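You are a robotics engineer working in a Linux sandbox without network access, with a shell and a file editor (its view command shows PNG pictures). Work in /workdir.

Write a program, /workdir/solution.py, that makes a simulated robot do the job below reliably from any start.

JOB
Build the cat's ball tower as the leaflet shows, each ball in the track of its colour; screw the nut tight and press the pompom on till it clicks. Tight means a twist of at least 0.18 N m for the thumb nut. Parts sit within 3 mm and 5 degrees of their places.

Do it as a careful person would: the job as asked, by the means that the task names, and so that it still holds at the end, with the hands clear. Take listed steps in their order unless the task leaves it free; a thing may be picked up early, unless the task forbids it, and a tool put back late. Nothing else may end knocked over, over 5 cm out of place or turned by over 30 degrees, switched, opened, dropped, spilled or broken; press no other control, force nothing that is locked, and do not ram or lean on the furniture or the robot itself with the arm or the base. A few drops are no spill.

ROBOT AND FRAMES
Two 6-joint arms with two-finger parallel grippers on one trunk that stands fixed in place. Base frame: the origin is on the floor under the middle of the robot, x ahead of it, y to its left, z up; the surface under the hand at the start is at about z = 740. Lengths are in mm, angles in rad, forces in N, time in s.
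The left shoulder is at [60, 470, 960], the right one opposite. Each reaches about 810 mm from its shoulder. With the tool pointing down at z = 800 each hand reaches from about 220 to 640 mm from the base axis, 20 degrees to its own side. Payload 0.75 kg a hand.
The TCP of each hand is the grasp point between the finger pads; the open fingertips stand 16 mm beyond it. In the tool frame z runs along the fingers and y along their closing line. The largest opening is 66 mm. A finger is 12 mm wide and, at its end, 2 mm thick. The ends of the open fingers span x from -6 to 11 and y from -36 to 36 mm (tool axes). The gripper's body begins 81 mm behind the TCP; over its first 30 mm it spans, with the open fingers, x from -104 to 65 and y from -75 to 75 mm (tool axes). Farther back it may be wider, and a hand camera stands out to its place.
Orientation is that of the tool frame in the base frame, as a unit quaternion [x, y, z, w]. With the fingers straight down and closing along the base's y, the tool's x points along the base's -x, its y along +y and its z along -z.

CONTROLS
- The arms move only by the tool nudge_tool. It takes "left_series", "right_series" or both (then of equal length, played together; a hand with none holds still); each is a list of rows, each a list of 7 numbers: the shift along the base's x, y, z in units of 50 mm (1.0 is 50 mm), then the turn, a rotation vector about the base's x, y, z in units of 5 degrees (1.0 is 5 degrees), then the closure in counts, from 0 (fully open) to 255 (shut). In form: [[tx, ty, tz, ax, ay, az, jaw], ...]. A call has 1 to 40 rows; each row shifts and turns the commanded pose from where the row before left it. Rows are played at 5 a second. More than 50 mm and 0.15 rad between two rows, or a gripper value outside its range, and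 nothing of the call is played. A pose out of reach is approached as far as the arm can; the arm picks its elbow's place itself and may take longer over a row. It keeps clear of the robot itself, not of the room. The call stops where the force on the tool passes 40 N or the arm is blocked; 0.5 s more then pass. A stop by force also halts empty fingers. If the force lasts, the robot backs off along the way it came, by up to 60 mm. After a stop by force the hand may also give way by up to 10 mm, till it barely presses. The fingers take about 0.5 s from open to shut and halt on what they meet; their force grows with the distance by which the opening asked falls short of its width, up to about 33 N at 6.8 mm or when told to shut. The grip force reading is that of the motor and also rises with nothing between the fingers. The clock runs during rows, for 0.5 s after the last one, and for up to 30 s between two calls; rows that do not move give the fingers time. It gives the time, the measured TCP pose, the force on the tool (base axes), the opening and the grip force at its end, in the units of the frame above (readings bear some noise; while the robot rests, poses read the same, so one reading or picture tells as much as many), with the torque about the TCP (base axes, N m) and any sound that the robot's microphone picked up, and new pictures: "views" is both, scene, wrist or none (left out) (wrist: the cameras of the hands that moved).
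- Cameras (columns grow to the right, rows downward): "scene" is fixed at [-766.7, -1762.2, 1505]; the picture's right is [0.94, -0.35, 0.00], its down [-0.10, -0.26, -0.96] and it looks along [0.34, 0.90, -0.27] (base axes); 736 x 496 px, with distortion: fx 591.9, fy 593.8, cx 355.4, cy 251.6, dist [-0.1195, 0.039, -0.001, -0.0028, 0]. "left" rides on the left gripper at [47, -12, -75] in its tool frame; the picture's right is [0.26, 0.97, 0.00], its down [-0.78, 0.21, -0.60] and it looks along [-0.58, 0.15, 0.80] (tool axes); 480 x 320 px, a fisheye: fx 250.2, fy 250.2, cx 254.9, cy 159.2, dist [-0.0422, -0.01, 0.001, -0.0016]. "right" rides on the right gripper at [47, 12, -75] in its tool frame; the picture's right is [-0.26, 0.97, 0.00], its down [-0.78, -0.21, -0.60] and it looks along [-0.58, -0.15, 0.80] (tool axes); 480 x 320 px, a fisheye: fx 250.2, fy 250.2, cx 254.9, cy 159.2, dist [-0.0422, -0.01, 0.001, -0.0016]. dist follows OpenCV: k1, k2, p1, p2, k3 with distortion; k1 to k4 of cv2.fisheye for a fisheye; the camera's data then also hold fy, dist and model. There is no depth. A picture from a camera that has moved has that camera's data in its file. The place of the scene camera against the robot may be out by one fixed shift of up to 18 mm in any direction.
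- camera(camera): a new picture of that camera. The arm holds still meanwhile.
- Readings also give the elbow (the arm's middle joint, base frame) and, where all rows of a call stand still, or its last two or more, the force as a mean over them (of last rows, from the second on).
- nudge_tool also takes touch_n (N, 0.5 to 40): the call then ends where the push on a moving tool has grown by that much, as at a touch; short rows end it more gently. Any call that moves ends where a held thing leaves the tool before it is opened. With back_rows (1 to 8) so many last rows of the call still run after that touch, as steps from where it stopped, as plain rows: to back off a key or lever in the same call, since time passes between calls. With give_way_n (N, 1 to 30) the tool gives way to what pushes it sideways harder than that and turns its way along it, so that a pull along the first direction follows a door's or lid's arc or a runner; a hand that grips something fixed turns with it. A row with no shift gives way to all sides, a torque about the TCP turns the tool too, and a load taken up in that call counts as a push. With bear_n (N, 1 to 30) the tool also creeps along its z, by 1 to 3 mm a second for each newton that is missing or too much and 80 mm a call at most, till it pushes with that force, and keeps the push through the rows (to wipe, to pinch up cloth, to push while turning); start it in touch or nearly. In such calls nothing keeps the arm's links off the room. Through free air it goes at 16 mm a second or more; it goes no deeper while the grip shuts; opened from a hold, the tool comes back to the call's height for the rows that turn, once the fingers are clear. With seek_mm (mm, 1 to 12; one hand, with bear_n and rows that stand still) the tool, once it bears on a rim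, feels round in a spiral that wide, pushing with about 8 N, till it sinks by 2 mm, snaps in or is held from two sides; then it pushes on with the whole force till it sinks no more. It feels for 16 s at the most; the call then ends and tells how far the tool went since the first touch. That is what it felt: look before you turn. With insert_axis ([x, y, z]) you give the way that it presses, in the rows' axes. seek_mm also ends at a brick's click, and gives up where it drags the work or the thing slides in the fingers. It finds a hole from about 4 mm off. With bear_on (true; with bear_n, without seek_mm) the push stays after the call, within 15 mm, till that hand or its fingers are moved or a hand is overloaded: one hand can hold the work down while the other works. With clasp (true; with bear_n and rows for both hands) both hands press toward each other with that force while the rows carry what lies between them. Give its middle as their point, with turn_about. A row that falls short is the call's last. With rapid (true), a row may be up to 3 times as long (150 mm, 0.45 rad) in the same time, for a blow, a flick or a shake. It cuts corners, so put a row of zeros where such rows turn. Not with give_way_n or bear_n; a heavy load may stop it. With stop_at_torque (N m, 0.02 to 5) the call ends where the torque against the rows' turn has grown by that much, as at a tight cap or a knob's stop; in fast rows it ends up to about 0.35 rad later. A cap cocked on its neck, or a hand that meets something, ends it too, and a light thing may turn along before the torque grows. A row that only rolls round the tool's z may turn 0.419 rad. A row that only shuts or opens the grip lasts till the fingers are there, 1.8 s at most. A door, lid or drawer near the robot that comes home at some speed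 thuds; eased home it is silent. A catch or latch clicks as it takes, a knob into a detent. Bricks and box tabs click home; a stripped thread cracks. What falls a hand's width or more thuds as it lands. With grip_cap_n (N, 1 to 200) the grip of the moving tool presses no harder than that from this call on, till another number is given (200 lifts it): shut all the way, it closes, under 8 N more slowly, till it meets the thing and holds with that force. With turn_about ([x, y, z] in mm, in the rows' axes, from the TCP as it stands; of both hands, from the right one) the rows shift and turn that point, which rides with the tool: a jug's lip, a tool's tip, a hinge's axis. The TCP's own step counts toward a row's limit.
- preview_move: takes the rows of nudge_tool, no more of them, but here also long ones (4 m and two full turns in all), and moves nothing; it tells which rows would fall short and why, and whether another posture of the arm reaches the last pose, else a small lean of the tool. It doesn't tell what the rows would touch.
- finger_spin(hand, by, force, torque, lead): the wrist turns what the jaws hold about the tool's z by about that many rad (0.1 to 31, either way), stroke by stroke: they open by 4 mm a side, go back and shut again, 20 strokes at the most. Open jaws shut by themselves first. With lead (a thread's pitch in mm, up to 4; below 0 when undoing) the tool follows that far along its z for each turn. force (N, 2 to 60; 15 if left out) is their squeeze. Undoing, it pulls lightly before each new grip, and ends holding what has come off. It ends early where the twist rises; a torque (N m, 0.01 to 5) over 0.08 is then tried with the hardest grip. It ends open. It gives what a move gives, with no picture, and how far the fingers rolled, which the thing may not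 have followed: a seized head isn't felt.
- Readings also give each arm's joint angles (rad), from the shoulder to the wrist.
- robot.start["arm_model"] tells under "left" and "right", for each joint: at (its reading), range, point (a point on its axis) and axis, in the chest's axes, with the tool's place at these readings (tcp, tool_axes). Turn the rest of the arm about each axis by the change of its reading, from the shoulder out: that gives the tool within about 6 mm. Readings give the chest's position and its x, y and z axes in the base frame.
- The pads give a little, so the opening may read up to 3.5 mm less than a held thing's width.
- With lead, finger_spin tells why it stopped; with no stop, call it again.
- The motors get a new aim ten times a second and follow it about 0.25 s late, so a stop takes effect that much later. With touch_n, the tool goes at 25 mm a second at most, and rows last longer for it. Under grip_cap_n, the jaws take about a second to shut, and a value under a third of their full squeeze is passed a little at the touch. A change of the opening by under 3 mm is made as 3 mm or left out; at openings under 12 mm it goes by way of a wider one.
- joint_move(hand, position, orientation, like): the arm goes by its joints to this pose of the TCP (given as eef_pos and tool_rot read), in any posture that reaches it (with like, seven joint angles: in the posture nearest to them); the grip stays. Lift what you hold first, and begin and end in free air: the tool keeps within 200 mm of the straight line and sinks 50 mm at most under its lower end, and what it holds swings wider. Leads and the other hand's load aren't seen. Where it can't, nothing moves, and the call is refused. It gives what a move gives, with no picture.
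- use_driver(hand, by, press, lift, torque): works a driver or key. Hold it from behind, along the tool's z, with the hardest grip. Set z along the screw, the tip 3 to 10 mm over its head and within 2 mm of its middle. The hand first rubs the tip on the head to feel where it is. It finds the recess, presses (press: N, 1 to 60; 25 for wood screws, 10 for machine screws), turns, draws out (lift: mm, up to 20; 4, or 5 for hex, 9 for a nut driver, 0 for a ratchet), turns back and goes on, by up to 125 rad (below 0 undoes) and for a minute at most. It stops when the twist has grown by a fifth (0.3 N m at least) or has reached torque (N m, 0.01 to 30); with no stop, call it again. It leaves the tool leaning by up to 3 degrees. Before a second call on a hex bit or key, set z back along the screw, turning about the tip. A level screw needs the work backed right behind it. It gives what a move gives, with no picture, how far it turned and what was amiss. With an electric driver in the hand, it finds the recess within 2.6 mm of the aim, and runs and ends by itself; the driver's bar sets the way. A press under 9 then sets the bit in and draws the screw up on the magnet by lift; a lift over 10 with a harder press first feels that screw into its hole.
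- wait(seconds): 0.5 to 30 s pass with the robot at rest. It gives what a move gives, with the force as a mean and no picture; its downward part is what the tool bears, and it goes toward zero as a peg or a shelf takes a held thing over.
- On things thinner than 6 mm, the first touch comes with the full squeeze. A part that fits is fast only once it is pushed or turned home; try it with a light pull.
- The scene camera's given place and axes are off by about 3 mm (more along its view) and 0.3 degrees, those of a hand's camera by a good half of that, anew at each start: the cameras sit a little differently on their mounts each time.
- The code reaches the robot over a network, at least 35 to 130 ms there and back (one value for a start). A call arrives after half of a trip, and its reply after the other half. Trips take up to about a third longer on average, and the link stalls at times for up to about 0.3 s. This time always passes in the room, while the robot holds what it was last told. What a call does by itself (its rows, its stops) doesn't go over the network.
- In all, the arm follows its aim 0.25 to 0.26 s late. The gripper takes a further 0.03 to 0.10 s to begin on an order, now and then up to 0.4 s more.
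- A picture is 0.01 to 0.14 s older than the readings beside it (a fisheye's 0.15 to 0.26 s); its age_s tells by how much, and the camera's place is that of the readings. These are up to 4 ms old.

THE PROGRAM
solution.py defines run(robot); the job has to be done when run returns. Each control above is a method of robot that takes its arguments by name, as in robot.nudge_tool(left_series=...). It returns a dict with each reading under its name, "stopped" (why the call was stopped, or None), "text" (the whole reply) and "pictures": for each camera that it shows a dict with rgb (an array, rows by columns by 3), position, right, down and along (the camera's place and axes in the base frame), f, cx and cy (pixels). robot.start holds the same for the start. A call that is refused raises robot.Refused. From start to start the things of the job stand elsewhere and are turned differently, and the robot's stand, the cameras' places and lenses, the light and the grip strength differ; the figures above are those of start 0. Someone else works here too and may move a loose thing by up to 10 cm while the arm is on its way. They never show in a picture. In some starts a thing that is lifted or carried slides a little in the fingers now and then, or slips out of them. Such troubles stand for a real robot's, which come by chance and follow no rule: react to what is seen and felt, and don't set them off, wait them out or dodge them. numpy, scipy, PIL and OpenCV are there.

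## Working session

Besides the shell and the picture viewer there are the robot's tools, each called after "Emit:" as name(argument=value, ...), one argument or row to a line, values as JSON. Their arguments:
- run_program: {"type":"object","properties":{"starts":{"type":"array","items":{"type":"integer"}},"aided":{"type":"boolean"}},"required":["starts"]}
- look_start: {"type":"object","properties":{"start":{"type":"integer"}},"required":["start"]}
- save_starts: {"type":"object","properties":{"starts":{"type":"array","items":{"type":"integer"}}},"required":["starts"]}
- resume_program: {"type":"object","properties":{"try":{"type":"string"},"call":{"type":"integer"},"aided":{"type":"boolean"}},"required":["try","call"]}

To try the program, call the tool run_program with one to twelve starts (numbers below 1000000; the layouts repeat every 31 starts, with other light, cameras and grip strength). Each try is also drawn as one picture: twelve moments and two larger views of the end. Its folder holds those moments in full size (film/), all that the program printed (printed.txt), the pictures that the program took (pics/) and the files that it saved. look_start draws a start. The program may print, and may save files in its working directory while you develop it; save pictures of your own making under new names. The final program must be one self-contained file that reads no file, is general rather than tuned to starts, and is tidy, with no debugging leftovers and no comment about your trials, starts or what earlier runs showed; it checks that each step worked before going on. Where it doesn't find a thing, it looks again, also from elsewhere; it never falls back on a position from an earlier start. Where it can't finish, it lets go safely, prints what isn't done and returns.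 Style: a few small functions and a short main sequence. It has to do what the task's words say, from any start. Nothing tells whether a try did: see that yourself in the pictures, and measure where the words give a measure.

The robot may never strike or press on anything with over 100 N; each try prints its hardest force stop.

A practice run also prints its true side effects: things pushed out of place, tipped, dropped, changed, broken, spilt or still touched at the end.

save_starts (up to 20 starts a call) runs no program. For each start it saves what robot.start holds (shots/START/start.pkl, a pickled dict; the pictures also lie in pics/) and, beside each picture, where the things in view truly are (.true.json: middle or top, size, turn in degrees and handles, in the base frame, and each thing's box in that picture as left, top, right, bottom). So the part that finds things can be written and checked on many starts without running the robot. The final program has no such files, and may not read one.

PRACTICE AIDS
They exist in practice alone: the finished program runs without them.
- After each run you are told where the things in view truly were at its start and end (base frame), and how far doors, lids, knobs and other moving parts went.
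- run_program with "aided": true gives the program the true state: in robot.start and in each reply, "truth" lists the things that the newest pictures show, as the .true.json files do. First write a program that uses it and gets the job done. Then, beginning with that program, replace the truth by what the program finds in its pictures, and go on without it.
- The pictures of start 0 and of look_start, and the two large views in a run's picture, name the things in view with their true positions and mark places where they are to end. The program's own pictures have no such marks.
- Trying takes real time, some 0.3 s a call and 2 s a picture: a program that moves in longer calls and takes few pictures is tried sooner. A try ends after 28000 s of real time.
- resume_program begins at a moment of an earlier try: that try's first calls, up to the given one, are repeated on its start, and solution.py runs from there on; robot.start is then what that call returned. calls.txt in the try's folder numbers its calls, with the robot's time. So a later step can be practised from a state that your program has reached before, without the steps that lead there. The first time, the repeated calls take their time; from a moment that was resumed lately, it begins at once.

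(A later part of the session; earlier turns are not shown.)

```bash
cd /workdir; cat src/c_view.py
```

```text
# ---------------------------------------------------------------- parts

class Kind:
    """A round part. `paint` is a word, or a hue with its range of saturation and its least brightness.

    `edges` are its outlines, each made of (radius, height) circles; a hole's radius is negative.
    It is searched for at the height `face`, and gripped at the height `grip`, where it is `width` wide.
    """

    def __init__(self, name, paint, radius, height, edges, face, grip=0.0, width=30.0, floor=0.0):
        self.name, self.paint, self.radius, self.height = name, paint, radius, height
        self.edges = [np.array(circles, float) for circles in edges]
        self.face, self.grip, self.width, self.floor = face, grip, width, floor


def track(name, hue, radius):
    return Kind(name, (hue, 0.3, 2, 0), radius, 20, [[(radius, 16), (radius, 1)], [(-6.3, 20)]], 12, grip=15, floor=3)


def ball(name, paint, radius=16):
    latitudes = np.radians(np.arange(-70, 71, 5))
    circles = [0, radius] + (radius - 0.2) * np.column_stack([np.cos(latitudes), np.sin(latitudes)])
    return Kind(name, paint, radius, 2 * radius, [circles], radius, grip=radius, width=2 * radius)


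BASE = Kind("base", (217, 0.3, 2, 0), 106, 27, [[(106, 23.8), (106, 5)]], 18, floor=10)
TRACKS = [track("green track", 130, 94), track("yellow track", 50, 82), track("orange track", 20, 70)]
BALLS = [ball(colour + " ball", (hue, 0.14, 0.66, 1.1))
         for colour, hue in (("blue", 210), ("green", 128), ("yellow", 54), ("orange", 31))]
ROOF = Kind("roof", (0, 0.3, 2, 0), 58, 18, [[(57.9, 1.8)], [(-6.3, 18)]], 3, grip=19)
SPACER = Kind("spacer", "white", 17, 22, [[(17.1, 22)], [(-6.3, 22)]], 22, grip=14, width=34)
NUT = Kind("nut", "black", 16, 14, [[(15.7, z) for z in range(0, 15, 2)]], 10, grip=10.5, width=32)
POMPOM, CAP = ball("pompom", (335, 0.14, 2, 0), 10), ball("cap", (275, 0.14, 2, 0), 12)
STAND = Kind("stand", "white", 56, 8, [], 8)
POST = Kind("post", None, 6, POST_TOP - TABLE, [], 0, grip=55, width=12)
DISCS = [BASE, *TRACKS, ROOF]


# ---------------------------------------------------------------- pictures

FINGER = np.array([(-6, 0, 17), (-6, 3, 17), (3, 0, 17), (3, 3, 17), (26, 3, -38), (26, 22, -38), (30, 24, -50),
                   (22, 4, -66), (-26, 3, -47), (-22, 4, -66), (22, 26, -66)], float)
AROUND = np.array([level(azimuth) for azimuth in range(0, 360, 5)])


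def ramp(values, low, high):
    return np.clip((values - low) / (high - low), 0, 1)


def square(middle, reach, cell):
    """A level grid of points."""
    steps = cell * np.arange(-int(reach / cell), int(reach / cell) + 1)
    return middle + np.stack(np.meshgrid(steps, steps, [0], indexing="ij"), -1)[:, :, 0]


class View:
    """A hand camera's picture, with the joint readings at which it was taken."""

    def __init__(self, arm):
        picture = arm.reply["pictures"][arm.side]
        self.arm, self.q = arm, arm.q
        self.focal = np.array([picture["f"], picture["fy"]])
        self.middle = np.array([picture["cx"], picture["cy"]])
        self.lens = np.r_[picture["dist"][::-1], 1.0]
        rgb = cv2.GaussianBlur(picture["rgb"].astype(np.float32), (0, 0), 0.6)
        self.clear = self.free_of_fingers(rgb.shape[:2], arm.opening)
        self.grey = self.table_colour(rgb)
        self.rgb = rgb / self.grey
        hue, self.saturation, self.value = cv2.split(cv2.cvtColor(self.rgb, cv2.COLOR_RGB2HSV))
        # A burnt-out pixel takes the hue of the nearest sound one.
        self.hue = hue[tuple(distance_transform_edt(rgb.max(2) > 249, return_distances=False, return_indices=True))]

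    def camera(self):
        (tcp, axes), (position, turn), errors = self.arm.tool(self.q), self.arm.mount, self.arm.errors
        return tcp + axes @ (position + errors[9:12]), axes @ cv2.Rodrigues(errors[12:])[0] @ turn

    def through_lens(self, points):
        radius = np.hypot(points[..., :1], points[..., 1:2]) + 1e-9
        angle = np.minimum(np.arctan2(radius, points[..., 2:]), 1.6)
        return self.middle + self.focal * points[..., :2] / radius * angle * np.polyval(self.lens, angle ** 2)

    def pixels(self, points):
        position, axes = self.camera()
        return self.through_lens((points - position) @ axes)

    def free_of_fingers(self, shape, opening):
        clear = np.zeros(shape, np.uint8)
        cv2.circle(clear, tuple(self.middle.astype(int).tolist()), int(0.98 * self.focal[0]), 1, -1)
        for side in (1, -1):
            corners = (FINGER + [0, opening / 2, 0]) * [1, side, 1]
            points = np.linspace(corners, np.roll(corners, 1, 0), 4).reshape(-1, 3)
            outline = self.through_lens((points - self.arm.mount[0] - self.arm.errors[9:12]) @ self.arm.mount[1])
            cv2.fillConvexPoly(clear, cv2.convexHull(outline.astype(np.int32)), 0)
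        return cv2.erode(clear, np.ones((9, 9), np.uint8))

    def table_colour(self, rgb):
        """The commonest grey under the hand, which sets white balance and brightness."""
        points = square(at_height(self.camera()[0], TABLE), 400, 8)
        colours, seen = self.sample(rgb, points)
        colours = colours[seen & (points[..., 0] > 280)]
        grey = colours[(np.ptp(colours, axis=1) < 0.25 * colours.max(1)) & (colours.max(1) > 60)]
        return np.median(grey, 0) if len(grey) > 20 else np.full(3, 130, np.float32)

    def sample(self, image, points, slant=58):
        """The image at a grid of points, and which of them are in sight from above."""
        columns, rows = np.moveaxis(self.pixels(points).astype(np.float32), -1, 0)
        steep = unit(self.camera()[0] - points)[..., 2] > np.cos(np.radians(slant))
        seen = cv2.remap(self.clear, columns, rows, cv2.INTER_NEAREST) > 0
        return cv2.remap(image, columns, rows, cv2.INTER_LINEAR), seen & steep

    def likeness(self, paint):
        """From 0 to 1, how much each pixel looks like this paint."""
        if paint == "white":
            return ramp(self.value, 1.05, min(1.35, 245 / self.grey.max() + 0.06)) * ramp(self.saturation, 0.2, 0.12)
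        if paint == "black":
            return ramp(self.value, 0.6, 0.42)
        hue, least, most, bright = paint
        off = np.abs((self.hue - hue + 180) % 360 - 180)
        return (ramp(off, *((13, 8) if hue < 90 else (24, 14))) * ramp(self.value, bright - 0.12, bright + 0.12)
                * ramp(self.saturation, 0.6 * least, 1.4 * least) * ramp(self.saturation, most + 0.06, most - 0.06))

    @cached_property
    def bare(self):
        """Where the picture shows the table's even grey."""
        grey = (self.saturation < np.minimum(0.25 * (self.value - 0.4), 0.12)) & (self.value < 1.22)
        even = cv2.morphologyEx(self.value, cv2.MORPH_GRADIENT, np.ones((3, 3))) < 0.1
        return cv2.dilate(cv2.erode((grey & even).astype(np.float32), np.ones((5, 5))), np.ones((7, 7)))

    def strength(self, paint):
        """An image that falls evenly across the edge of a part of this paint."""
        if paint in ("white", "black"):
            return self.rgb.mean(2) * (1 if paint == "white" else -1)
        tint = np.cos(np.radians(paint[0] - np.array([0, 120, 240]))).astype(np.float32)
        return self.rgb @ tint

    def edge(self, strength, circles, place, reach):
        """Rays through one edge, sought within `reach` of where it would be, their circles, and the count in sight."""
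        position, axes = self.camera()
        pixel = np.linalg.norm(place - position) / self.focal[0]
        ways = AROUND[::int(np.clip(24 * pixel / abs(circles[:, 0]).max(), 1, 4))]
        extent = ((ways @ (place - position))[:, None] + circles[:, 0]) / (position[2] - place[2] - circles[:, 1])
        outer = circles[extent.argmax(1)]
        rims = place + outer[:, :1] * ways + outer[:, 1:] * UP
        reach = min(reach, 0.7 * abs(circles[:, 0]).max()) + 2 * pixel
        steps = np.arange(-reach, reach, pixel / 4)
        values, seen = self.sample(strength, rims[:, None] + steps[:, None] * ways[:, None], 70)
        seen = minimum_filter1d(seen, 17, axis=1)
        if len(circles) == 2:
            # A wall that is seen nearly edge-on blurs into its rim.
            slant = -(unit(rims - position) * ways).sum(1)
            seen &= ((slant < 0.02) | (slant > 0.42))[:, None]
        fall = -4 * gaussian_filter1d(values, 2.5, axis=1, order=1, mode="nearest") * seen
        peak, rows = fall.argmax(1), np.arange(len(ways))
        sharp = (fall[rows, peak] > 0.03) & minimum_filter1d(seen, 7, axis=1, mode="constant")[rows, peak]
        rays = (rims + steps[peak, None] * ways - position) @ axes
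        return rays[sharp], np.abs(outer[sharp]), [seen[:, len(steps) // 2].sum()]

    def outline(self, kind, place, reach):
        strength = self.strength(kind.paint)
        return [np.concatenate(x) for x in zip(*(self.edge(strength, circles, place, reach) for circles in kind.edges))]

    def gaps(self, outline, place):
        """By about how many pixels an outline misses a part standing at this place."""
        position, axes = self.camera()
        rays, circles = outline[0] @ axes.T, outline[1]
        hits = rays * ((place[2] + circles[:, 1] - position[2]) / rays[:, 2])[:, None]
        spokes = (position + hits - place) * [1, 1, 0]
        length, distance = np.linalg.norm(spokes, axis=1), np.linalg.norm(hits, axis=1)
        across = np.sqrt(1 - ((spokes * hits).sum(1) / length / distance) ** 2)
        return (length - circles[:, 0]) * across * self.focal[0] / distance


def ring_mean(values, seen, inner, outer):
    """The mean over a ring round each cell, and the share of the ring that is seen."""
    radius = np.linalg.norm(square(np.zeros(3), outer, 1), axis=2)
    ring = ((radius >= inner) & (radius <= outer)).astype(np.float32)
    total, count = (cv2.filter2D(image.astype(np.float32), -1, ring / ring.sum(), borderType=cv2.BORDER_CONSTANT)
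                    for image in (values * seen, seen))
    return total / np.maximum(count, 0.05), count


def spot(views, kind, middle, reach):
    """(score, place) of the patches of a part's colour and size round `middle`, the best first."""
    radius, height = kind.radius, kind.face
    cell = radius / (12 if radius > 30 else 8 if reach < 200 else 5)
    points = square(middle + height * UP, reach + 1.5 * radius, cell)
    values, seen = np.array([view.sample(view.likeness(kind.paint), points) for view in views]).swapaxes(0, 1)
    count = seen.sum(0)
    values, seen, size = (values * seen).sum(0) / np.maximum(count, 1), count > 0, radius / cell
    inside, share = ring_mean(values, seen, 0.5 * size, 0.88 * size)
    score = (inside - ring_mean(values, seen, 1.15 * size, 1.45 * size)[0]) * (share > 0.45)
    if kind is SPACER:
        score *= 1 - ring_mean(values, seen, 0, 0.2 * size)[0]
    peaks = (score > 0.3) & (score == maximum_filter(score, int(2 * size)))
    peaks &= np.linalg.norm(points - middle - height * UP, axis=2) <= reach
    return sorted(zip(score[peaks], points[peaks] - height * UP), key=lambda peak: -peak[0])


def fit(views, kind, place, reach=4.0, free_height=False):
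    """A part's place from its outline, and the share of the outline in sight that agrees."""
    axes = np.eye(3)[:3 if free_height else 2]
    for width in (reach, max(reach / 2, 2), 2):
        outlines = [(view, view.outline(kind, place, width)) for view in views]

        def gaps(shift):
            return np.concatenate([view.gaps(outline, place + shift @ axes) for view, outline in outlines])
        if sum(len(outline[0]) for _, outline in outlines) < 12:
            return place, 0.0
        result = least_squares(gaps, np.zeros(len(axes)), loss="cauchy", f_scale=0.35 * width)
        place = place + result.x @ axes
    return place, np.sum(np.abs(result.fun) < 1.4) / max(sum(outline[2].sum() for _, outline in outlines), 20)


def calibrate(arms, sightings):
    """Fits the arms' errors so that all sightings (view, kind, place) of each part agree."""
    kinds = list(dict.fromkeys(kind for _, kind, _ in sightings))
    places = {name: np.median([place for _, kind, place in sightings if kind is name], 0) for name in kinds}
    for reach in (None, 5.0, 2.5):
        outlines = [(view, kind, view.outline(kind, places[kind] if reach else place, reach or 2.5))
                    for view, kind, place in sightings]

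        def gaps(x):
            for arm, errors in zip(arms, x[:len(arms) * len(LIKELY_ERRORS)].reshape(len(arms), -1)):
                arm.errors = errors * LIKELY_ERRORS
            for name, xy in zip(kinds, x[len(arms) * len(LIKELY_ERRORS):].reshape(-1, 2)):
                places[name] = at_height(10 * xy, TABLE)
            misses = np.concatenate([view.gaps(outline, places[name]) for view, name, outline in outlines])
            scale = 0.7 if reach else 3.0
            return np.r_[scale * np.sign(misses) * np.sqrt(np.log1p((misses / scale) ** 2)),
                         x[:len(arms) * len(LIKELY_ERRORS)]]
        start = np.concatenate([arm.errors / LIKELY_ERRORS for arm in arms] + [places[name][:2] / 10 for name in kinds])
        result = least_squares(gaps, start, max_nfev=25)
        misses = gaps(result.x)
    return places, misses
```

```bash
cd /workdir; cat src/d_scene.py src/e_steps.py
```

```text
# ---------------------------------------------------------------- the table

# Where each hand looks from: x and y from the base, the hand's offset and its tilt.
LOOKOUTS = {"left": [(-130, 300, 60, 35), (10, 280, 35, 45), (-130, 120, 45, 35), (-150, -30, 20, 45),
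                     (-50, 30, -15, 47), (-130, 120, -45, 35), (10, 280, -35, 45)],
            "right": [(-130, -380, 60, 35), (20, -390, 35, 45), (170, -330, 20, 45), (20, -190, 50, 45),
                      (-130, 0, 25, 40), (-30, -30, -25, 45), (-140, -180, -70, 30), (120, -330, -25, 45),
                      (-60, -420, -40, 40)]}


def block(xs, ys, zs):
    steps = [np.linspace(low, high, int((high - low) / 13) + 2) for low, high in (xs, ys, zs)]
    return np.stack(np.meshgrid(*steps), -1).reshape(-1, 3)


BODY = np.vstack([block((-25, 25), (-75, 75), (-94, -81)), block((25, 65), (-30, 30), (-91, -78)),
                  block((-101, -25), (-26, 26), (-109, -96)), block((-111, -90), (-26, 26), (-140, -117))])


def hand_points(opening):
    finger = np.linspace(FINGER[[0, 1, 2, 3, 3, 1]], FINGER[[8, 9, 4, 4, 5, 6]], 8).reshape(-1, 3) + [0, opening / 2, 0]
    return np.vstack([finger, finger * [1, -1, 1], BODY])


def solid(place, radius, height):
    """Points that fill an upright cylinder."""
    rings = np.vstack([r * AROUND[::max(1, int(60 / (r + 5)))] for r in np.arange(radius, 0, -7)])
    return np.vstack([place + rings + z * UP for z in np.arange(height, 0, -8)])


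def seen_through(views, points):
    """Behind which of these points the pictures show bare table."""
    bare, seen = np.array([view.sample(view.bare, points) for view in views]).swapaxes(0, 1)
    return (bare * seen).sum(0) > np.maximum(0.35 * seen.sum(0), 0.5)


class Part:
    def __init__(self, kind, place):
        self.kind, self.place = kind, place


class Scene:
    """What is where: the tower so far, the loose parts, and all else that stands on the table."""

    def __init__(self, robot):
        self.left, self.right = self.arms = Arm(robot, "left"), Arm(robot, "right")
        self.base, self.stack, self.parts, self.clutter = None, [BASE], [], np.zeros((0, 3))
        self.wanted = [*TRACKS, ROOF, *BALLS, NUT, CAP, POMPOM] + [SPACER] * 4

    def top(self):
        return TABLE + sum(kind.height for kind in self.stack)

    def part(self, kind):
        for part in self.parts:
            if part.kind is kind:
                return part
        raise Failed(f"the {kind.name} was not found")

    def used(self, part):
        self.parts.remove(part)
        self.wanted.remove(part.kind)

    def give_way_to(self, arm):
        other = self.left if arm is self.right else self.right
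        if apart(other.pose()[0], other.shoulder + [270, 0, 0]) > 40:
            other.park()

    def find_base(self):
        for arm, x, y in ((self.right, 350, -130), (self.left, 350, 80), (self.right, 350, -330)):
            point = np.array([x, y, TRAVEL + 30])
            arm.travel(point, arm.facing(point, -25 * arm.sign, 45))
            found = spot([arm.look()], BASE, point * [1, 1, 0] + [150, 0, TABLE], 300)
            arm.park()
            if found and found[0][0] > 0.6:
                self.base = found[0][1]
                return
        raise Failed("the tower's base was not found")

    def look_round(self, arms):
        views = []
        for arm in arms:
            arm.opening_asked = FULL_OPENING
            for x, y, offset, tilt in LOOKOUTS[arm.side]:
                point = at_height(self.base + [x, y, 0], TRAVEL + 12)
                arm.travel(point, arm.facing(point, offset, tilt))
                views.append(arm.look())
            arm.park()
        return views

    def survey(self):
        """Finds the base, calibrates the arms on the round parts, and maps the table."""
        for arm in self.arms:
            arm.anchor()
            arm.park()
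        self.find_base()
        views, sightings = self.look_round(self.arms), []
        for view in views:
            for kind in DISCS:
                for score, place in spot([view], kind, at_height(view.camera()[0], TABLE), 400)[:1]:
                    place, agreed = fit([view], kind, place, 14, free_height=True)
                    if score > 0.6 and agreed > 0.6 and abs(place[2] - TABLE) < 45:
                        sightings.append((view, kind, place))
        places, misses = calibrate(self.arms, sightings)
        log('cal', len(sightings), np.median(np.abs(misses)), *[np.r_[np.degrees(a.errors[:6]), a.errors[6:12]] for a in self.arms])
        self.base = places.get(BASE, self.base)
        self.map_table(views)

    def map_table(self, views):
        """Finds the loose parts. Clutter is whatever else hides the bare table."""
        grid = square(self.base, 640, 8)
        layers = [(grid + z * UP, seen_through(views, grid + z * UP)) for z in range(0, 160, 10)]
        free = cv2.morphologyEx(layers[0][1].astype(np.uint8), cv2.MORPH_OPEN, np.ones((2, 2)))
        patches = cv2.connectedComponents(cv2.dilate(free, np.ones((2, 2))), connectivity=4)[1]
        largest = np.argmax(np.bincount(patches[free > 0]))
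        self.outline = cv2.convexHull(grid[(patches == largest) & (free > 0), :2].astype(np.float32))
        self.parts = [Part(kind, place) for kind, count in Counter(self.wanted).items()
                      for place in self.locate(views, kind, self.base, 700)[:count]]
        self.parts += [Part(STAND, place) for _, place in spot(views, STAND, self.base + [-100, -300, 0], 200)[:1]]
        blocked = (free == 0) & (np.apply_along_axis(self.inland, 2, grid) > 20)
        for part in self.parts + [Part(BASE, self.base)]:
            blocked &= np.linalg.norm(grid - part.place, axis=2) > part.kind.radius + (24 if part.kind is STAND else 12)
        clutter = []
        for points, free in layers:
            blocked &= ~free
            clutter.append(points[blocked] + 5 * UP)
        self.clutter = np.vstack(clutter)
        log('parts', [(p.kind.name, p.place.round()) for p in self.parts], len(self.clutter))

    def inland(self, point):
        """How far a point lies within the table's edge."""
        return cv2.pointPolygonTest(self.outline, (float(point[0]), float(point[1])), True)

    def locate(self, views, kind, middle, reach):
        """Places of the loose parts of this kind that these pictures show, the surest first."""
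        found = []
        for score, place in [peak for peak in spot(views, kind, middle, reach) if self.inland(peak[1]) > -45][:10]:
            place, share = fit(views, kind, place, 5, free_height=kind in BALLS and len(views) > 1)
            log('    cand', kind.name, round(score, 2), round(share, 2), place.round())
            if share > 0.3 and abs(place[2] - TABLE) < 12 and apart(place, self.base) > BASE.radius:
                found.append((score * share, place))
        return [place for _, place in sorted(found, key=lambda item: -item[0])]

    def obstacles(self, without=(), tower=True):
        solids = [solid(part.place, part.kind.radius, part.kind.height) for part in self.parts if part not in without]
        if tower:
            feet = TABLE + np.cumsum([0] + [kind.height for kind in self.stack])
            solids += [solid(at_height(self.base, z), kind.radius, kind.height) for kind, z in zip(self.stack, feet)]
            solids.append(solid(self.base, 6, POST_TOP - TABLE))
        return cKDTree(np.vstack([self.clutter, *solids]))

    def free_places(self, radius, obstacles, swept=False):
        """Places on the table with this much room; if `swept`, also all the way from the tower."""
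        places = square(self.base, 200 if swept else 450, 6 if swept else 15).reshape(-1, 3)
        places = places[(places[:, 0] > PLATFORM + radius) & [self.inland(place) > radius - 15 for place in places]]
        ways = np.linspace(places, self.base, 5)[:4] if swept else places[None]
        return places[obstacles.query(ways + 10 * UP)[0].min(0) > radius + 6]


def crowding(obstacles, points, margin=22.0):
    """Grows as these points come within the margin of anything."""
    gaps = obstacles.query(points, distance_upper_bound=margin)[0]
    return float(np.sum((1 - np.minimum(gaps, margin) / margin) ** 3))


Stance = namedtuple("Stance", "cost axes tilt sign")


def stances(arm, point, tilts, opening, obstacles, rise, signs=(1, -1)):
    """The ways to lean at a point and to rise from it, the roomiest first."""
    found, hand = [], hand_points(opening) - GRIP
    for tilt in tilts:
        for offset in np.outer(signs, range(13, 180 if tilt < 25 else 110, 6)).ravel():
            axes = arm.facing(point, offset, tilt)
            points, joints = point + hand @ axes.T, [arm.joints(point + z * UP, axes) for z in np.linspace(0, rise, 4)]
            if points[:, 0].min() > PLATFORM and all(map(arm.allows, joints)):
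                stretch = max(0.8 - min(q[2] for q in joints), 0)
                cost = crowding(obstacles, points) + abs(abs(offset) - 25) / 200 + abs(tilt - tilts[0]) / 100 + 3 * stretch
                found.append(Stance(cost, axes, tilt, int(np.sign(offset))))
    return sorted(found, key=lambda stance: stance.cost)


# ---------------------------------------------------------------- handling parts

# At this tilt the hand clears both the post and the table.
LEANING = 44


def sight_part(scene, arm, part, reach):
    """Corrects a part's place from a new picture."""
    views = [arm.look()]
    place, share = fit(views, part.kind, part.place, 4)
    if share < 0.7 or apart(place, part.place) > 4:
        found = scene.locate(views, part.kind, part.place, reach)
        if not found and (share < 0.4 or apart(place, part.place) > 4):
            raise Failed(f"the {part.kind.name} is no longer where it was")
        place = found[0] if found else place
    log('  sight', part.kind.name, place - part.place, round(share, 2))
    part.place = place


def sight_tower(scene, view):
    """Corrects the tower's place from its topmost disc."""
    storey = max(i for i, kind in enumerate(scene.stack) if kind in DISCS)
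    kind, foot = scene.stack[storey], TABLE + sum(kind.height for kind in scene.stack[:storey])
    for _, place in spot([view], kind, at_height(scene.base, foot), 130)[:1]:
        place, share = fit([view], kind, place, 8)
        log('  tower', kind.name, (place - scene.base)[:2], round(share, 2))
        if share > 0.5:
            scene.base = at_height(place, TABLE)
            return
    raise Failed("the tower is not where it was")


def visit_tower(scene, arm, axes):
    scene.give_way_to(arm)
    arm.opening_asked = FULL_OPENING
    arm.travel(at_height(scene.base, TRAVEL), axes)
    sight_tower(scene, arm.look())


def check_grip(arm, kind):
    if abs(arm.opening + 1.5 - kind.width) > 3.5:
        raise Failed(f"the {kind.name} is not in the fingers")


def grip(arm, kind, foot):
    arm.set_opening(0)
    log('  closed', arm.opening)
    check_grip(arm, kind)
    tcp, axes = arm.tool()
    arm.held = axes.T @ (foot - tcp) * [1, 0, 1]


def release(arm, opening):
    arm.set_opening(opening)
    arm.held = GRIP


def take(scene, arm, part, axes):
    """Closes in on a part, looking at it on the way, and grips it."""
    kind = part.kind
    scene.give_way_to(arm)
    arm.opening_asked = FULL_OPENING
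    arm.travel(part.place + (kind.grip + 70) * UP, axes)
    for rise, reach in ((25, 20), (3, 12)):
        sight_part(scene, arm, part, reach)
        arm.opening_asked = kind.width + 17
        if not arm.sink(part.place + (kind.grip + rise) * UP, axes, within=4):
            raise Failed(f"the hand met something on its way to the {kind.name}")
    arm.settle(part.place + kind.grip * UP, axes, 1.2)
    sight_part(scene, arm, part, 8)
    log('  at grip', arm.pose()[0] - part.place - kind.grip * UP, arm.force)
    grip(arm, kind, part.place)


def put_down(arm, part, place, axes):
    arm.travel(place + 25 * UP, axes, TABLE + 110)
    arm.sink(place + 6 * UP, axes)
    arm.sink(place - UP, axes)
    log('  put', arm.pose()[0] - place, arm.force)
    check_grip(arm, part.kind)
    part.place = at_height(arm.pose()[0], TABLE)
    release(arm, part.kind.width + 17)
    arm.go(arm.pose()[0] + 60 * UP, axes)


def set_aside(scene, part, places, tilts=(LEANING,)):
    """Moves a part to the nearest of these places that a hand can take it to."""
    kind, obstacles = part.kind, scene.obstacles([part])
    places = places[np.argsort(np.linalg.norm(places - part.place, axis=1))]
    for limit in (0.6, 3, np.inf):
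        for arm in sorted(scene.arms, key=lambda arm: apart(arm.shoulder, part.place)):
            for start in stances(arm, part.place + kind.grip * UP, tilts, kind.width + 17, obstacles, 70)[:1]:
                for place in places[:60]:
                    for end in stances(arm, place + kind.grip * UP, [start.tilt], kind.width + 17, obstacles, 70, [start.sign])[:1]:
                        if end.cost < limit:
                            log('aside', kind.name, arm.side, place, start.cost, start.tilt, end.cost)
                            take(scene, arm, part, start.axes)
                            return put_down(arm, part, place, end.axes)
    raise Failed(f"no place to set the {kind.name} aside was found")


# ---------------------------------------------------------------- moving the tower

def slide_base(scene, place):
    """Slides the base, which is too heavy to lift, by the foot of its post."""
    arm, height = scene.right, POST.grip * UP
    options = stances(arm, scene.base + height, [LEANING], 34, scene.obstacles(tower=False), TRAVEL - TABLE - POST.grip)
    options = [stance for stance in options if arm.reaches(at_height(place, TRAVEL), stance.axes)]
    if not options:
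        raise Failed("the base is out of reach")
    axes, pull = options[0].axes, 4 * UP
    visit_tower(scene, arm, axes)
    arm.opening_asked = 34
    arm.go(scene.base + height, axes)
    arm.settle(scene.base + height, axes, 1.2)
    grip(arm, POST, scene.base)
    while apart(arm.pose()[0], place) > 4 and np.linalg.norm(pull) < 25:
        here = at_height(arm.pose()[0], TABLE)
        goal = here + 6 * unit(place - here)
        arm.push(goal, axes, pull, rest=1)
        pull = pull + 0.3 * (goal - arm.pose()[0]) * [1, 1, 0]
        log('  haul', arm.pose()[0] - place, pull, arm.force, arm.opening)
    arm.push(arm.pose()[0], axes, 0 * UP)
    scene.base = at_height(arm.pose()[0], TABLE)
    release(arm, 40)
    arm.go(at_height(scene.base, TRAVEL), axes)
    visit_tower(scene, arm, axes)


def place_tower(scene, shortfall):
    """Moves the tower to where `shortfall`, in mm of reach, is least. Sets aside what is in the way."""
    if shortfall(scene.base) <= 0:
        return
    movable = [part for part in scene.parts if part.kind in (SPACER, ROOF, NUT)]

    def in_the_way(part, place):
        return min(apart(part.place, point) for point in np.linspace(scene.base, place, 5)[1:]) < BASE.radius + part.kind.radius + 7

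    def cost(place):
        return max(shortfall(place) + 12, 0) + apart(place, scene.base) / 20 + 14 * sum(in_the_way(part, place) for part in movable)

    places = scene.free_places(BASE.radius, scene.obstacles(movable, tower=False), swept=True)
    place = min([scene.base, *places], key=cost)
    log('place tower', place - scene.base, shortfall(scene.base), shortfall(place))
    for part in [part for part in movable if in_the_way(part, place)]:
        spots = scene.free_places(part.kind.radius + 20, scene.obstacles([part]))
        set_aside(scene, part, spots[np.linalg.norm(spots - place, axis=1) > BASE.radius + part.kind.radius + 30])
    if place is not scene.base:
        slide_base(scene, place)


# ---------------------------------------------------------------- stacking

def plan_stacking(scene, kind):
    """The part, arm and tool axes (at the part, at the post) that suit best."""
    plans, seat = [], at_height(scene.base, scene.top() + kind.grip)
    for part in [part for part in scene.parts if part.kind is kind]:
        near_part, near_post = scene.obstacles([part]), scene.obstacles([part], tower=False)
        for arm in scene.arms:
            for sign in (1, -1):
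                start = stances(arm, part.place + kind.grip * UP, [LEANING], kind.width + 17, near_part, 70, [sign])
                end = stances(arm, seat, [LEANING], kind.width + 17, near_post, TRAVEL + 4 - seat[2], [sign])
                if start and end:
                    cost = start[0].cost + end[0].cost + apart(part.place, arm.shoulder) / 2000
                    plans.append((cost, part, arm, start[0].axes, end[0].axes))
    if not plans:
        raise Failed(f"no hand can bring the {kind.name} to the post")
    log(kind.name, [(round(float(p[0]), 2), p[2].side) for p in sorted(plans, key=lambda plan: plan[0])[:3]])
    return min(plans, key=lambda plan: plan[0])[1:]


def thread(scene, arm, kind, axes):
    """Slides the held part over the post's tip and shoulder, and down to its seat.

    A blocked arm pushes outward, so the part is aimed a little inward, where that frees it.
    """
    for inward, aside in ((0.8, 0), (1.8, 0), (1.2, 1.8), (1.2, -1.8), (-1.2, 0)):
        axis = scene.base - about_z(np.radians(arm.outward(scene.base))) @ [inward, aside, 0]
        if arm.pose()[0][2] > POST_TOP - 6:
            arm.settle(at_height(axis, POST_TOP + 7), axes, 1.2)
        elif arm.pose()[0][2] < SHOULDER + 10:
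            arm.go(at_height(axis, SHOULDER + 18), axes, step=5)
        if arm.sink(at_height(axis, max(SHOULDER - 12, scene.top() + 3)), axes, step=12, within=3):
            break
        log('  STUCK', inward, aside, arm.pose()[0] - at_height(scene.base, 0), arm.force)
        check_grip(arm, kind)
        arm.go(arm.pose()[0] + 6 * UP, axes)
    else:
        raise Failed(f"the {kind.name} did not go over the post")
    arm.sink(at_height(scene.base, scene.top() + 7), axes, within=3)
    arm.sink(at_height(scene.base, scene.top()), axes)
    log('  seat', arm.pose()[0] - at_height(scene.base, scene.top()), arm.force)
    check_grip(arm, kind)
    if arm.pose()[0][2] > scene.top() + 5:
        raise Failed(f"the {kind.name} stuck on the post")


def stack(scene, kind):
    part, arm, at_part, at_post = plan_stacking(scene, kind)
    visit_tower(scene, arm, at_post)
    take(scene, arm, part, at_part)
    log('  inhand', fit([arm.look()], kind, arm.pose()[0], 4, True)[0] - arm.pose()[0])
    arm.travel(at_height(scene.base, POST_TOP + 14), at_post, POST_TOP + 14)
    check_grip(arm, kind)
    log('  inhand', fit([arm.look()], kind, arm.pose()[0], 4, True)[0] - arm.pose()[0], arm.opening)
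    thread(scene, arm, kind, at_post)
    release(arm, kind.width + 14)
    arm.go(at_height(scene.base, TRAVEL), at_post)
    scene.used(part)
    scene.stack.append(kind)
    log('  truth', arm.look() and [(t['name'], t['centre'], t['tilt']) for t in arm.robot.truth or [] if apart(t['centre'], scene.base) < 14 and t['name'] in ('tower base', kind.name, 'tower ' + kind.name)])


def lay_ball(scene, kind):
    arm, part, track_ = scene.right, scene.part(kind), scene.stack[-2]
    options = stances(arm, part.place + kind.grip * UP, [20, 10, 0, 30, 40], 49, scene.obstacles([part]), 70)
    if not options:
        raise Failed(f"the {kind.name} is out of reach")
    log(kind.name, options[0].cost, options[0].tilt)
    take(scene, arm, part, options[0].axes)
    floor = scene.top() - SPACER.height - track_.height + track_.floor
    place = at_height(scene.base, floor + 2) - (track_.radius - 20.5) * level(arm.outward(scene.base))
    axes = arm.facing(place, 20 * options[0].sign, 30)
    arm.travel(place + 30 * UP, axes, max(floor + 60, TABLE + 130))
    arm.sink(place + 3 * UP, axes)
    arm.settle(place, axes, 1.5)
    log('  ball', arm.pose()[0] - place, arm.force, arm.opening)
    check_grip(arm, kind)
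    release(arm, 42)
    arm.go(place + 90 * UP, axes)
    arm.look()
    scene.used(part)
```

```bash
cd /workdir; cat dev/rec.py dev/build.sh dev/off.py dev/mont.py dev/mapv.py dev/sub.py; cat tmp/exp.py; echo ------; cat tmp/e2.py; ls runs; ls runs/*015* ; cat runs/*015*/out.txt | tail -60
```

```text
# ---- development recorder (not part of the final program)
import pickle as _pk, sys as _sys
np.set_printoptions(suppress=True,linewidth=200,precision=2)
_out=open('out.txt','w'); REC=[]
def log(*a): _out.write(' '.join(map(str,a))+'\n'); _out.flush()
class Rec:
    def __init__(s,robot): s._r=robot; s.start=robot.start; s.Refused=robot.Refused; s.n=0; s.truth=robot.start.get('truth'); REC.append(('start',{},robot.start))
    def __getattr__(s,name):
        def call(**kw):
            r=getattr(s._r,name)(**kw); s.n+=1; REC.append((name,kw,r))
            if r.get('truth'): s.truth=r['truth']
            extra=[l for l in r['text'].split('\n') if not l.startswith(('time_s','left_','right_','chest','head','left joints','right joints','taken','truth'))]
            if r['stopped'] or extra: log('   #%d'%s.n,name,r.get('time_s'),r['stopped'],extra)
            return r
        return call
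def dump(): _pk.dump(REC,open('rec.pkl','wb'))
def true_at(robot,name,near=None):
    c=[t for t in robot.truth if t['name']==name]
    if not c: return None
    t=min(c,key=lambda t:0 if near is None else apart(t['centre'],near)); return t
KINDS={k.name:k for k in [BASE,*TRACKS,*BALLS,ROOF,SPACER,NUT,CAP,POMPOM,STAND]}
def save_state(sc,name):
    rb=sc.left.robot
    st=dict(n=rb.n,arms=[{k:v for k,v in a.__dict__.items() if k not in('robot','reply')} for a in sc.arms],
      sc={k:v for k,v in sc.__dict__.items() if k not in('left','right','arms','stack','parts','wanted')},
      stack=[k.name for k in sc.stack],wanted=[k.name for k in sc.wanted],parts=[(p.kind.name,p.place) for p in sc.parts])
    _pk.dump(st,open('state_%s.pkl'%name,'wb')); log('== state',name,'call',rb.n)
def load_state(robot,blob):
    import base64,zlib
    st=_pk.loads(zlib.decompress(base64.b64decode(blob))); sc=Scene.__new__(Scene); sc.__dict__.update(st['sc']); arms=[]
    for d in st['arms']:
        a=Arm.__new__(Arm); a.__dict__.update(d); a.robot=robot; a.reply=robot.start; arms.append(a)
    sc.left,sc.right=sc.arms=tuple(arms); sc.stack=[KINDS[n] for n in st['stack']]; sc.wanted=[KINDS[n] for n in st['wanted']]
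    sc.parts=[Part(KINDS[n],p) for n,p in st['parts']]; robot.n=st['n']; return sc
def tr(arm,*names):
    arm.look(); return [(t['name'],t['centre'],t['yaw'],t['tilt']) for t in arm.robot.truth or [] if 'centre' in t and any(n in t['name'] for n in names)]
#!/bin/bash
# dev build: src + recorder + experiment [state.pkl to embed as STATE]
cd /workdir; cat src/*.py dev/rec.py ${1:-tmp/exp.py} > solution.py
if [ -n "$2" ]; then python -c "
import sys,base64,zlib,pickle; b=open('$2','rb').read(); print('STATE=%r'%base64.b64encode(zlib.compress(b))); print('resume at call',pickle.loads(b)['n'],file=sys.stderr)" >> solution.py; fi
python -m py_compile solution.py
import pickle,glob,sys,json,base64,zlib,numpy as np,cv2
np.set_printoptions(suppress=True,linewidth=200,precision=2)
for f in sorted(glob.glob('/workdir/src/*.py')): exec(compile(open(f).read(),f,'exec'))
def log(*a): print(*a) if VERB else None
VERB=True
KINDS={k.name:k for k in [BASE,*TRACKS,*BALLS,ROOF,SPACER,NUT,CAP,POMPOM,STAND]}
class Fake:
    def __init__(s,start): s.start=start
def rec(run): return pickle.load(open('/workdir/runs/%s/rec.pkl'%run,'rb'))
def state(run,name,start=None):
    st=pickle.load(open('/workdir/runs/%s/state_%s.pkl'%(run,name),'rb')); sc=Scene.__new__(Scene); sc.__dict__.update(st['sc']); arms=[]
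    for d in st['arms']:
        a=Arm.__new__(Arm); a.__dict__.update(d); a.robot=None; arms.append(a)
    sc.left,sc.right=sc.arms=tuple(arms); sc.stack=[KINDS[n] for n in st['stack']]; sc.wanted=[KINDS[n] for n in st['wanted']]
    sc.parts=[Part(KINDS[n],p) for n,p in st['parts']]; return sc
def views_of(R,sc,lo=0,hi=10**6):
    out=[]
    for i,(n,kw,r) in enumerate(R):
        if lo<=i<=hi and kw.get('views')=='wrist':
            a=sc.left if 'left_series' in kw else sc.right
            a.read(r); v=View(a); v.n=i; v.raw=r['pictures'][a.side]['rgb']; out.append(v)
    return out
def truths(R,lo=0,hi=10**6):
    T={}
    for i,(n,kw,r) in enumerate(R):
        if lo<=i<=hi:
            for t in r.get('truth') or []:
                if 'centre' in t: T.setdefault((t['name'],tuple(t['centre'][:2])),t)
    return list(T.values())
def aims(R,a):
    "replay commanded joint aims of arm a: yields (i,aim,q,reply,kw)"
    tcp=ax=None
    for i,(n,kw,r) in enumerate(R):
        if n=='joint_move' and kw['hand']==a.side:
            tcp=np.array(kw['position']); ax=Rotation.from_quat(kw['orientation']).as_matrix()
        elif n=='nudge_tool' and a.side+'_series' in kw and tcp is not None:
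            for row in kw[a.side+'_series']:
                tcp=tcp+50*np.array(row[:3]); ax=Rotation.from_rotvec(np.radians(5*np.array(row[3:6]))).as_matrix()@ax
        else: continue
        a.read(r); yield i,a.inverse(tcp,ax),a.q.copy(),r,kw
def layout(s):
    seen={}
    for f in glob.glob('/workdir/shots/%d/pics/*.true.json'%s):
        d=json.load(open(f))
        for t in (d if isinstance(d,list) else d.get('things',d)):
            if 'centre' in t: seen[(t['name'],tuple(t['centre']))]=t
    return list(seen.values())
def jac(a,q):
    t,ax=a.forward(q); J=np.zeros((6,6))
    for k in range(6):
        d=np.zeros(6); d[k]=1e-5; t2,ax2=a.forward(q+d); J[:3,k]=(t2-t)/1e-2; J[3:,k]=turn_between(ax,ax2)/1e-5
    return J
import sys,cv2,numpy as np,glob,os
# mont.py out scale cols files...
out,sc,cols=sys.argv[1],float(sys.argv[2]),int(sys.argv[3]); ims=[]
for f in sys.argv[4:]:
    a=cv2.imread(f)
    if 'scene' not in f and 'film' not in f and not os.environ.get('RAW'): a=a[::-1,::-1]
    a=cv2.resize(np.ascontiguousarray(a),(int(480*sc),int(320*sc)),interpolation=cv2.INTER_CUBIC if a.shape[1]<480*sc else cv2.INTER_AREA)
    cv2.putText(a,os.path.basename(f)[:-4],(3,14),0,0.5,(0,255,255),1); ims.append(a)
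while len(ims)%cols: ims.append(ims[0]*0)
cv2.imwrite(out,np.vstack([np.hstack(ims[i:i+cols]) for i in range(0,len(ims),cols)]))
def draw_map(sc,H=None,S=0.75):
    im=np.zeros((int(750*S),int(1300*S),3),np.uint8)
    def P(p): return (int((500-p[1])*S),int((900-p[0])*S))
    for p in sc.clutter[np.argsort(sc.clutter[:,2])]:
        c=cv2.applyColorMap(np.uint8([[min(255,(p[2]-740)*1.6)]]),cv2.COLORMAP_JET)[0,0].tolist(); cv2.circle(im,P(p),3,c,-1)
    for p in sc.parts+[Part(BASE,sc.base)]: cv2.circle(im,P(p.place),int(p.kind.radius*S),(255,255,255),1)
    if H is not None:
        for p in H: cv2.circle(im,P(p),1,(255,0,255),-1)
    cv2.polylines(im,[np.int32([P(p) for p in sc.outline.reshape(-1,2)])],True,(0,255,0))
    return im
def sub(f,a,b):
    s=open(f).read(); assert s.count(a)==1,(f,a,s.count(a)); open(f,'w').write(s.replace(a,b))
def run(robot):
    robot=Rec(robot)
    try:
        sc=Scene(robot); sc.survey(); save_state(sc,'survey')
        place_tower(sc,lambda place: max(apart(place, arm.shoulder) for arm in sc.arms) - 675); save_state(sc,'placed')
        for bl,cover in zip(BALLS,TRACKS+[ROOF]):
            stack(sc,SPACER); lay_ball(sc,bl); stack(sc,cover)
        sc.left.park(); sc.right.park(); save_state(sc,'roof')
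    except Failed as e: log('FAILED',e); print('FAILED',e)
    finally: dump()
------
def run(robot):
    robot=Rec(robot)
    try:
        sc=load_state(robot,STATE); arm=sc.right
        slide_base(sc,sc.base+[-66,-8,0]); print(tr(arm,'base'),sc.base)
        nut=sc.part(NUT); op=stances(arm,nut.place+NUT.grip*UP,[0],49,sc.obstacles([nut]),70); take(sc,arm,nut,op[0].axes)
        tip=at_height(sc.base,POST_TOP); axes=arm.facing(tip,180,0)
        arm.travel(tip+14*UP,axes,POST_TOP+14); arm.settle(tip+5*UP,axes,0.8); print(arm.q,arm.pose()[0]-tip,tr(arm,'nut','base'))
        save_state(sc,'nut')
        for dz in (1,-3,-6):
            arm.go(tip+dz*UP,axes); print(dz,arm.pose()[0]-tip,arm.force)
        print(tr(arm,'nut'))
        for k in range(3):
            r=robot.finger_spin(hand='right',by=6.28,lead=1.25); arm.read(r); arm.opening_asked=arm.opening; print(arm.pose()[0]-tip,arm.force,arm.opening,r['time_s'],r['stopped'],r['text'].split('\n')[-2:],tr(arm,'nut'))
    except Failed as e: log('FAILED',e); print('FAILED',e)
    finally: dump()
002_start1
004_start7
005_start7
006_start15
006_start30
006_start7
007_start15
007_start7
008_start1
008_start11
008_start13
008_start14
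008_start3
008_start8
009_start1
010_start1
010_start3
010_start8
011_start8
012_start1
012_start3
012_start8
013_start1
013_start13
013_start8
014_start8
015_start3
calls.txt
film
film.png
out.txt
pics
printed.txt
rec.pkl
solution.py
state_nut.pkl
  tower base [ 0.1  -0.09] 1.0
  closed 11.5
  haul [65.64  7.85  0.02] [-1.78 -0.15  4.  ] [ 6.8  3.6 -0.8] 11.5
  haul [65.53  7.63  0.05] [-3.53 -0.3   4.  ] [ 5.6  3.2 -0.4] 11.5
  haul [64.86  7.75 -0.14] [-5.12 -0.54  4.  ] [ 7.9  2.7 -0.3] 11.5
  haul [63.11  7.76  0.01] [-6.38 -0.76  4.  ] [8.8 1.7 0.3] 11.5
  haul [60.63  7.36 -0.01] [-7.42 -0.86  4.  ] [9.2 0.9 0.2] 11.5
  haul [57.57  6.94  0.15] [-8.29 -0.95  4.  ] [8.2 0.6 0.4] 11.5
  haul [54.11  6.87 -0.06] [-9.04 -1.14  4.  ] [7.9 1.7 0.1] 11.7
  haul [50.04  7.26 -0.03] [-9.61 -1.49  4.  ] [9.1 1.8 0.8] 11.7
  haul [45.69  7.05 -0.16] [-10.08  -1.68   4.  ] [ 9.5  1.  -0.3] 11.7
  haul [41.21  6.61  0.08] [-10.52  -1.82   4.  ] [8.7 1.4 0.6] 11.7
  haul [36.75  6.84 -0.26] [-10.96  -2.18   4.  ] [ 9.5  0.4 -0.5] 11.5
  haul [32.98  7.56 -0.31] [-11.6   -2.72   4.  ] [10.4  0.4 -0.9] 11.5
  haul [27.86  7.1  -0.33] [-11.81  -2.99   4.  ] [8.7 1.1 1. ] 11.5
  haul [22.06  7.01 -0.54] [-11.82  -3.41   4.  ] [ 9.8  1.4 -0.1] 11.5
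  haul [16.6   6.33 -0.74] [-11.9   -3.75   4.  ] [9.1 1.1 1.5] 11.5
  haul [10.79  5.85 -0.87] [-11.83  -4.24   4.  ] [ 8.7 -0.3 -0.6] 11.5
  haul [ 4.58  4.36 -1.22] [-11.55  -4.66   4.  ] [ 8.3  2.2 -0.2] 11.7
  haul [-0.69  2.83 -1.3 ] [-11.28  -5.44   4.  ] [8.  2.2 0.1] 11.7
  tower base [1.16 0.08] 1.0
  sight nut [ 0.13 -0.34  0.  ] 1.0
      sink [ 0.06 -0.1   0.27] 792 [ 0.7 -0.4 -0.1]
      sink [ 0.13 -0.76 -2.14] 773 [0.7 0.3 0.4]
  sight nut [ 0.11 -0.07  0.  ] 1.0
      sink [-1.96 -0.13  0.58] 754 [-2.5 -1.3  1. ]
  sight nut [ 0.11 -0.12  0.  ] 0.85
  at grip [-0.11  0.5  -1.01] [ 2.9  1.1 -1.8]
  closed 30.4
== state nut call 94
   #99 finger_spin 255.3 the grip shut on nothing ['fingers rolled: 2.618', 'strokes: 2', 'stopped: the grip shut on nothing']
   #101 finger_spin 291.0 it turns too hard, or the strokes slip, at about 0.13 N m ['fingers rolled: 5.428', 'strokes: 5', 'stopped: it turns too hard, or the strokes slip, at about 0.13 N m']
   #103 finger_spin 330.8 None ['fingers rolled: 6.283', 'strokes: 5']
```

```bash
cd /workdir; cat runs/015_start3/printed.txt; ls runs/015_start3/pics | tail -12; tail -15 runs/015_start3/calls.txt | cut -c1-200; python dev/mont.py tmp/m.png 1 3 $(ls runs/015_start3/pics/*right.png | tail -6)
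```

```text
[('tower base', [422.0, -88.0, 850.0], -88.0, 0)] [419.34 -86.25 740.  ]
[ 0.83  0.61  0.91 -0.03  1.58  0.02] [0.33 0.22 5.26] [('tower base', [422.0, -88.0, 850.0], -88.0, 0), ('thumb nut', [422.0, -90.0, 974.0], -20.0, 1)]
1 [0.22 0.33 0.86] [1.6 3.1 1. ]
-3 [-0.35  0.1   0.08] [0.8 1.  1.5]
-6 [-0.27  0.82 -6.64] [1.3 1.1 1.1]
[('thumb nut', [422.0, -89.0, 962.0], -19.0, 1)]
[  4.04  -0.35 -10.77] [3.3 3.1 2.3] 7.2 255.3 the grip shut on nothing ['strokes: 2', 'stopped: the grip shut on nothing'] [('thumb nut', [422.0, -88.0, 947.0], -168.0, 0)]
[-2.9   4.25 -8.23] [-2.  -2.7 -0.5] 14.1 291.0 it turns too hard, or the strokes slip, at about 0.13 N m ['strokes: 5', 'stopped: it turns too hard, or the strokes slip, at about 0.13 N m'] [('thumb nut', [420.0, -84.0, 947.0], -177.0, 0)]
[ 0.89  3.72 -5.82] [-0.9 -0.8  0.8] 14.2 330.8 None ['fingers rolled: 6.283', 'strokes: 5'] [('thumb nut', [420.0, -90.0, 947.0], -177.0, 0)]
114_right.json
114_right.png
121_right.json
121_right.png
125_right.json
125_right.png
128_right.json
128_right.png
131_right.json
131_right.png
134_right.json
134_right.png
90 223.5 s nudge_tool
91 224.7 s nudge_tool
92 225.8 s nudge_tool
93 227.0 s nudge_tool
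94 227.8 s nudge_tool
95 229.0 s nudge_tool
96 230.2 s nudge_tool
97 231.3 s nudge_tool
98 232.1 s nudge_tool
99 255.3 s finger_spin
100 256.6 s nudge_tool
101 291.0 s finger_spin
102 291.8 s nudge_tool
103 330.8 s finger_spin
104 331.5 s nudge_tool
```

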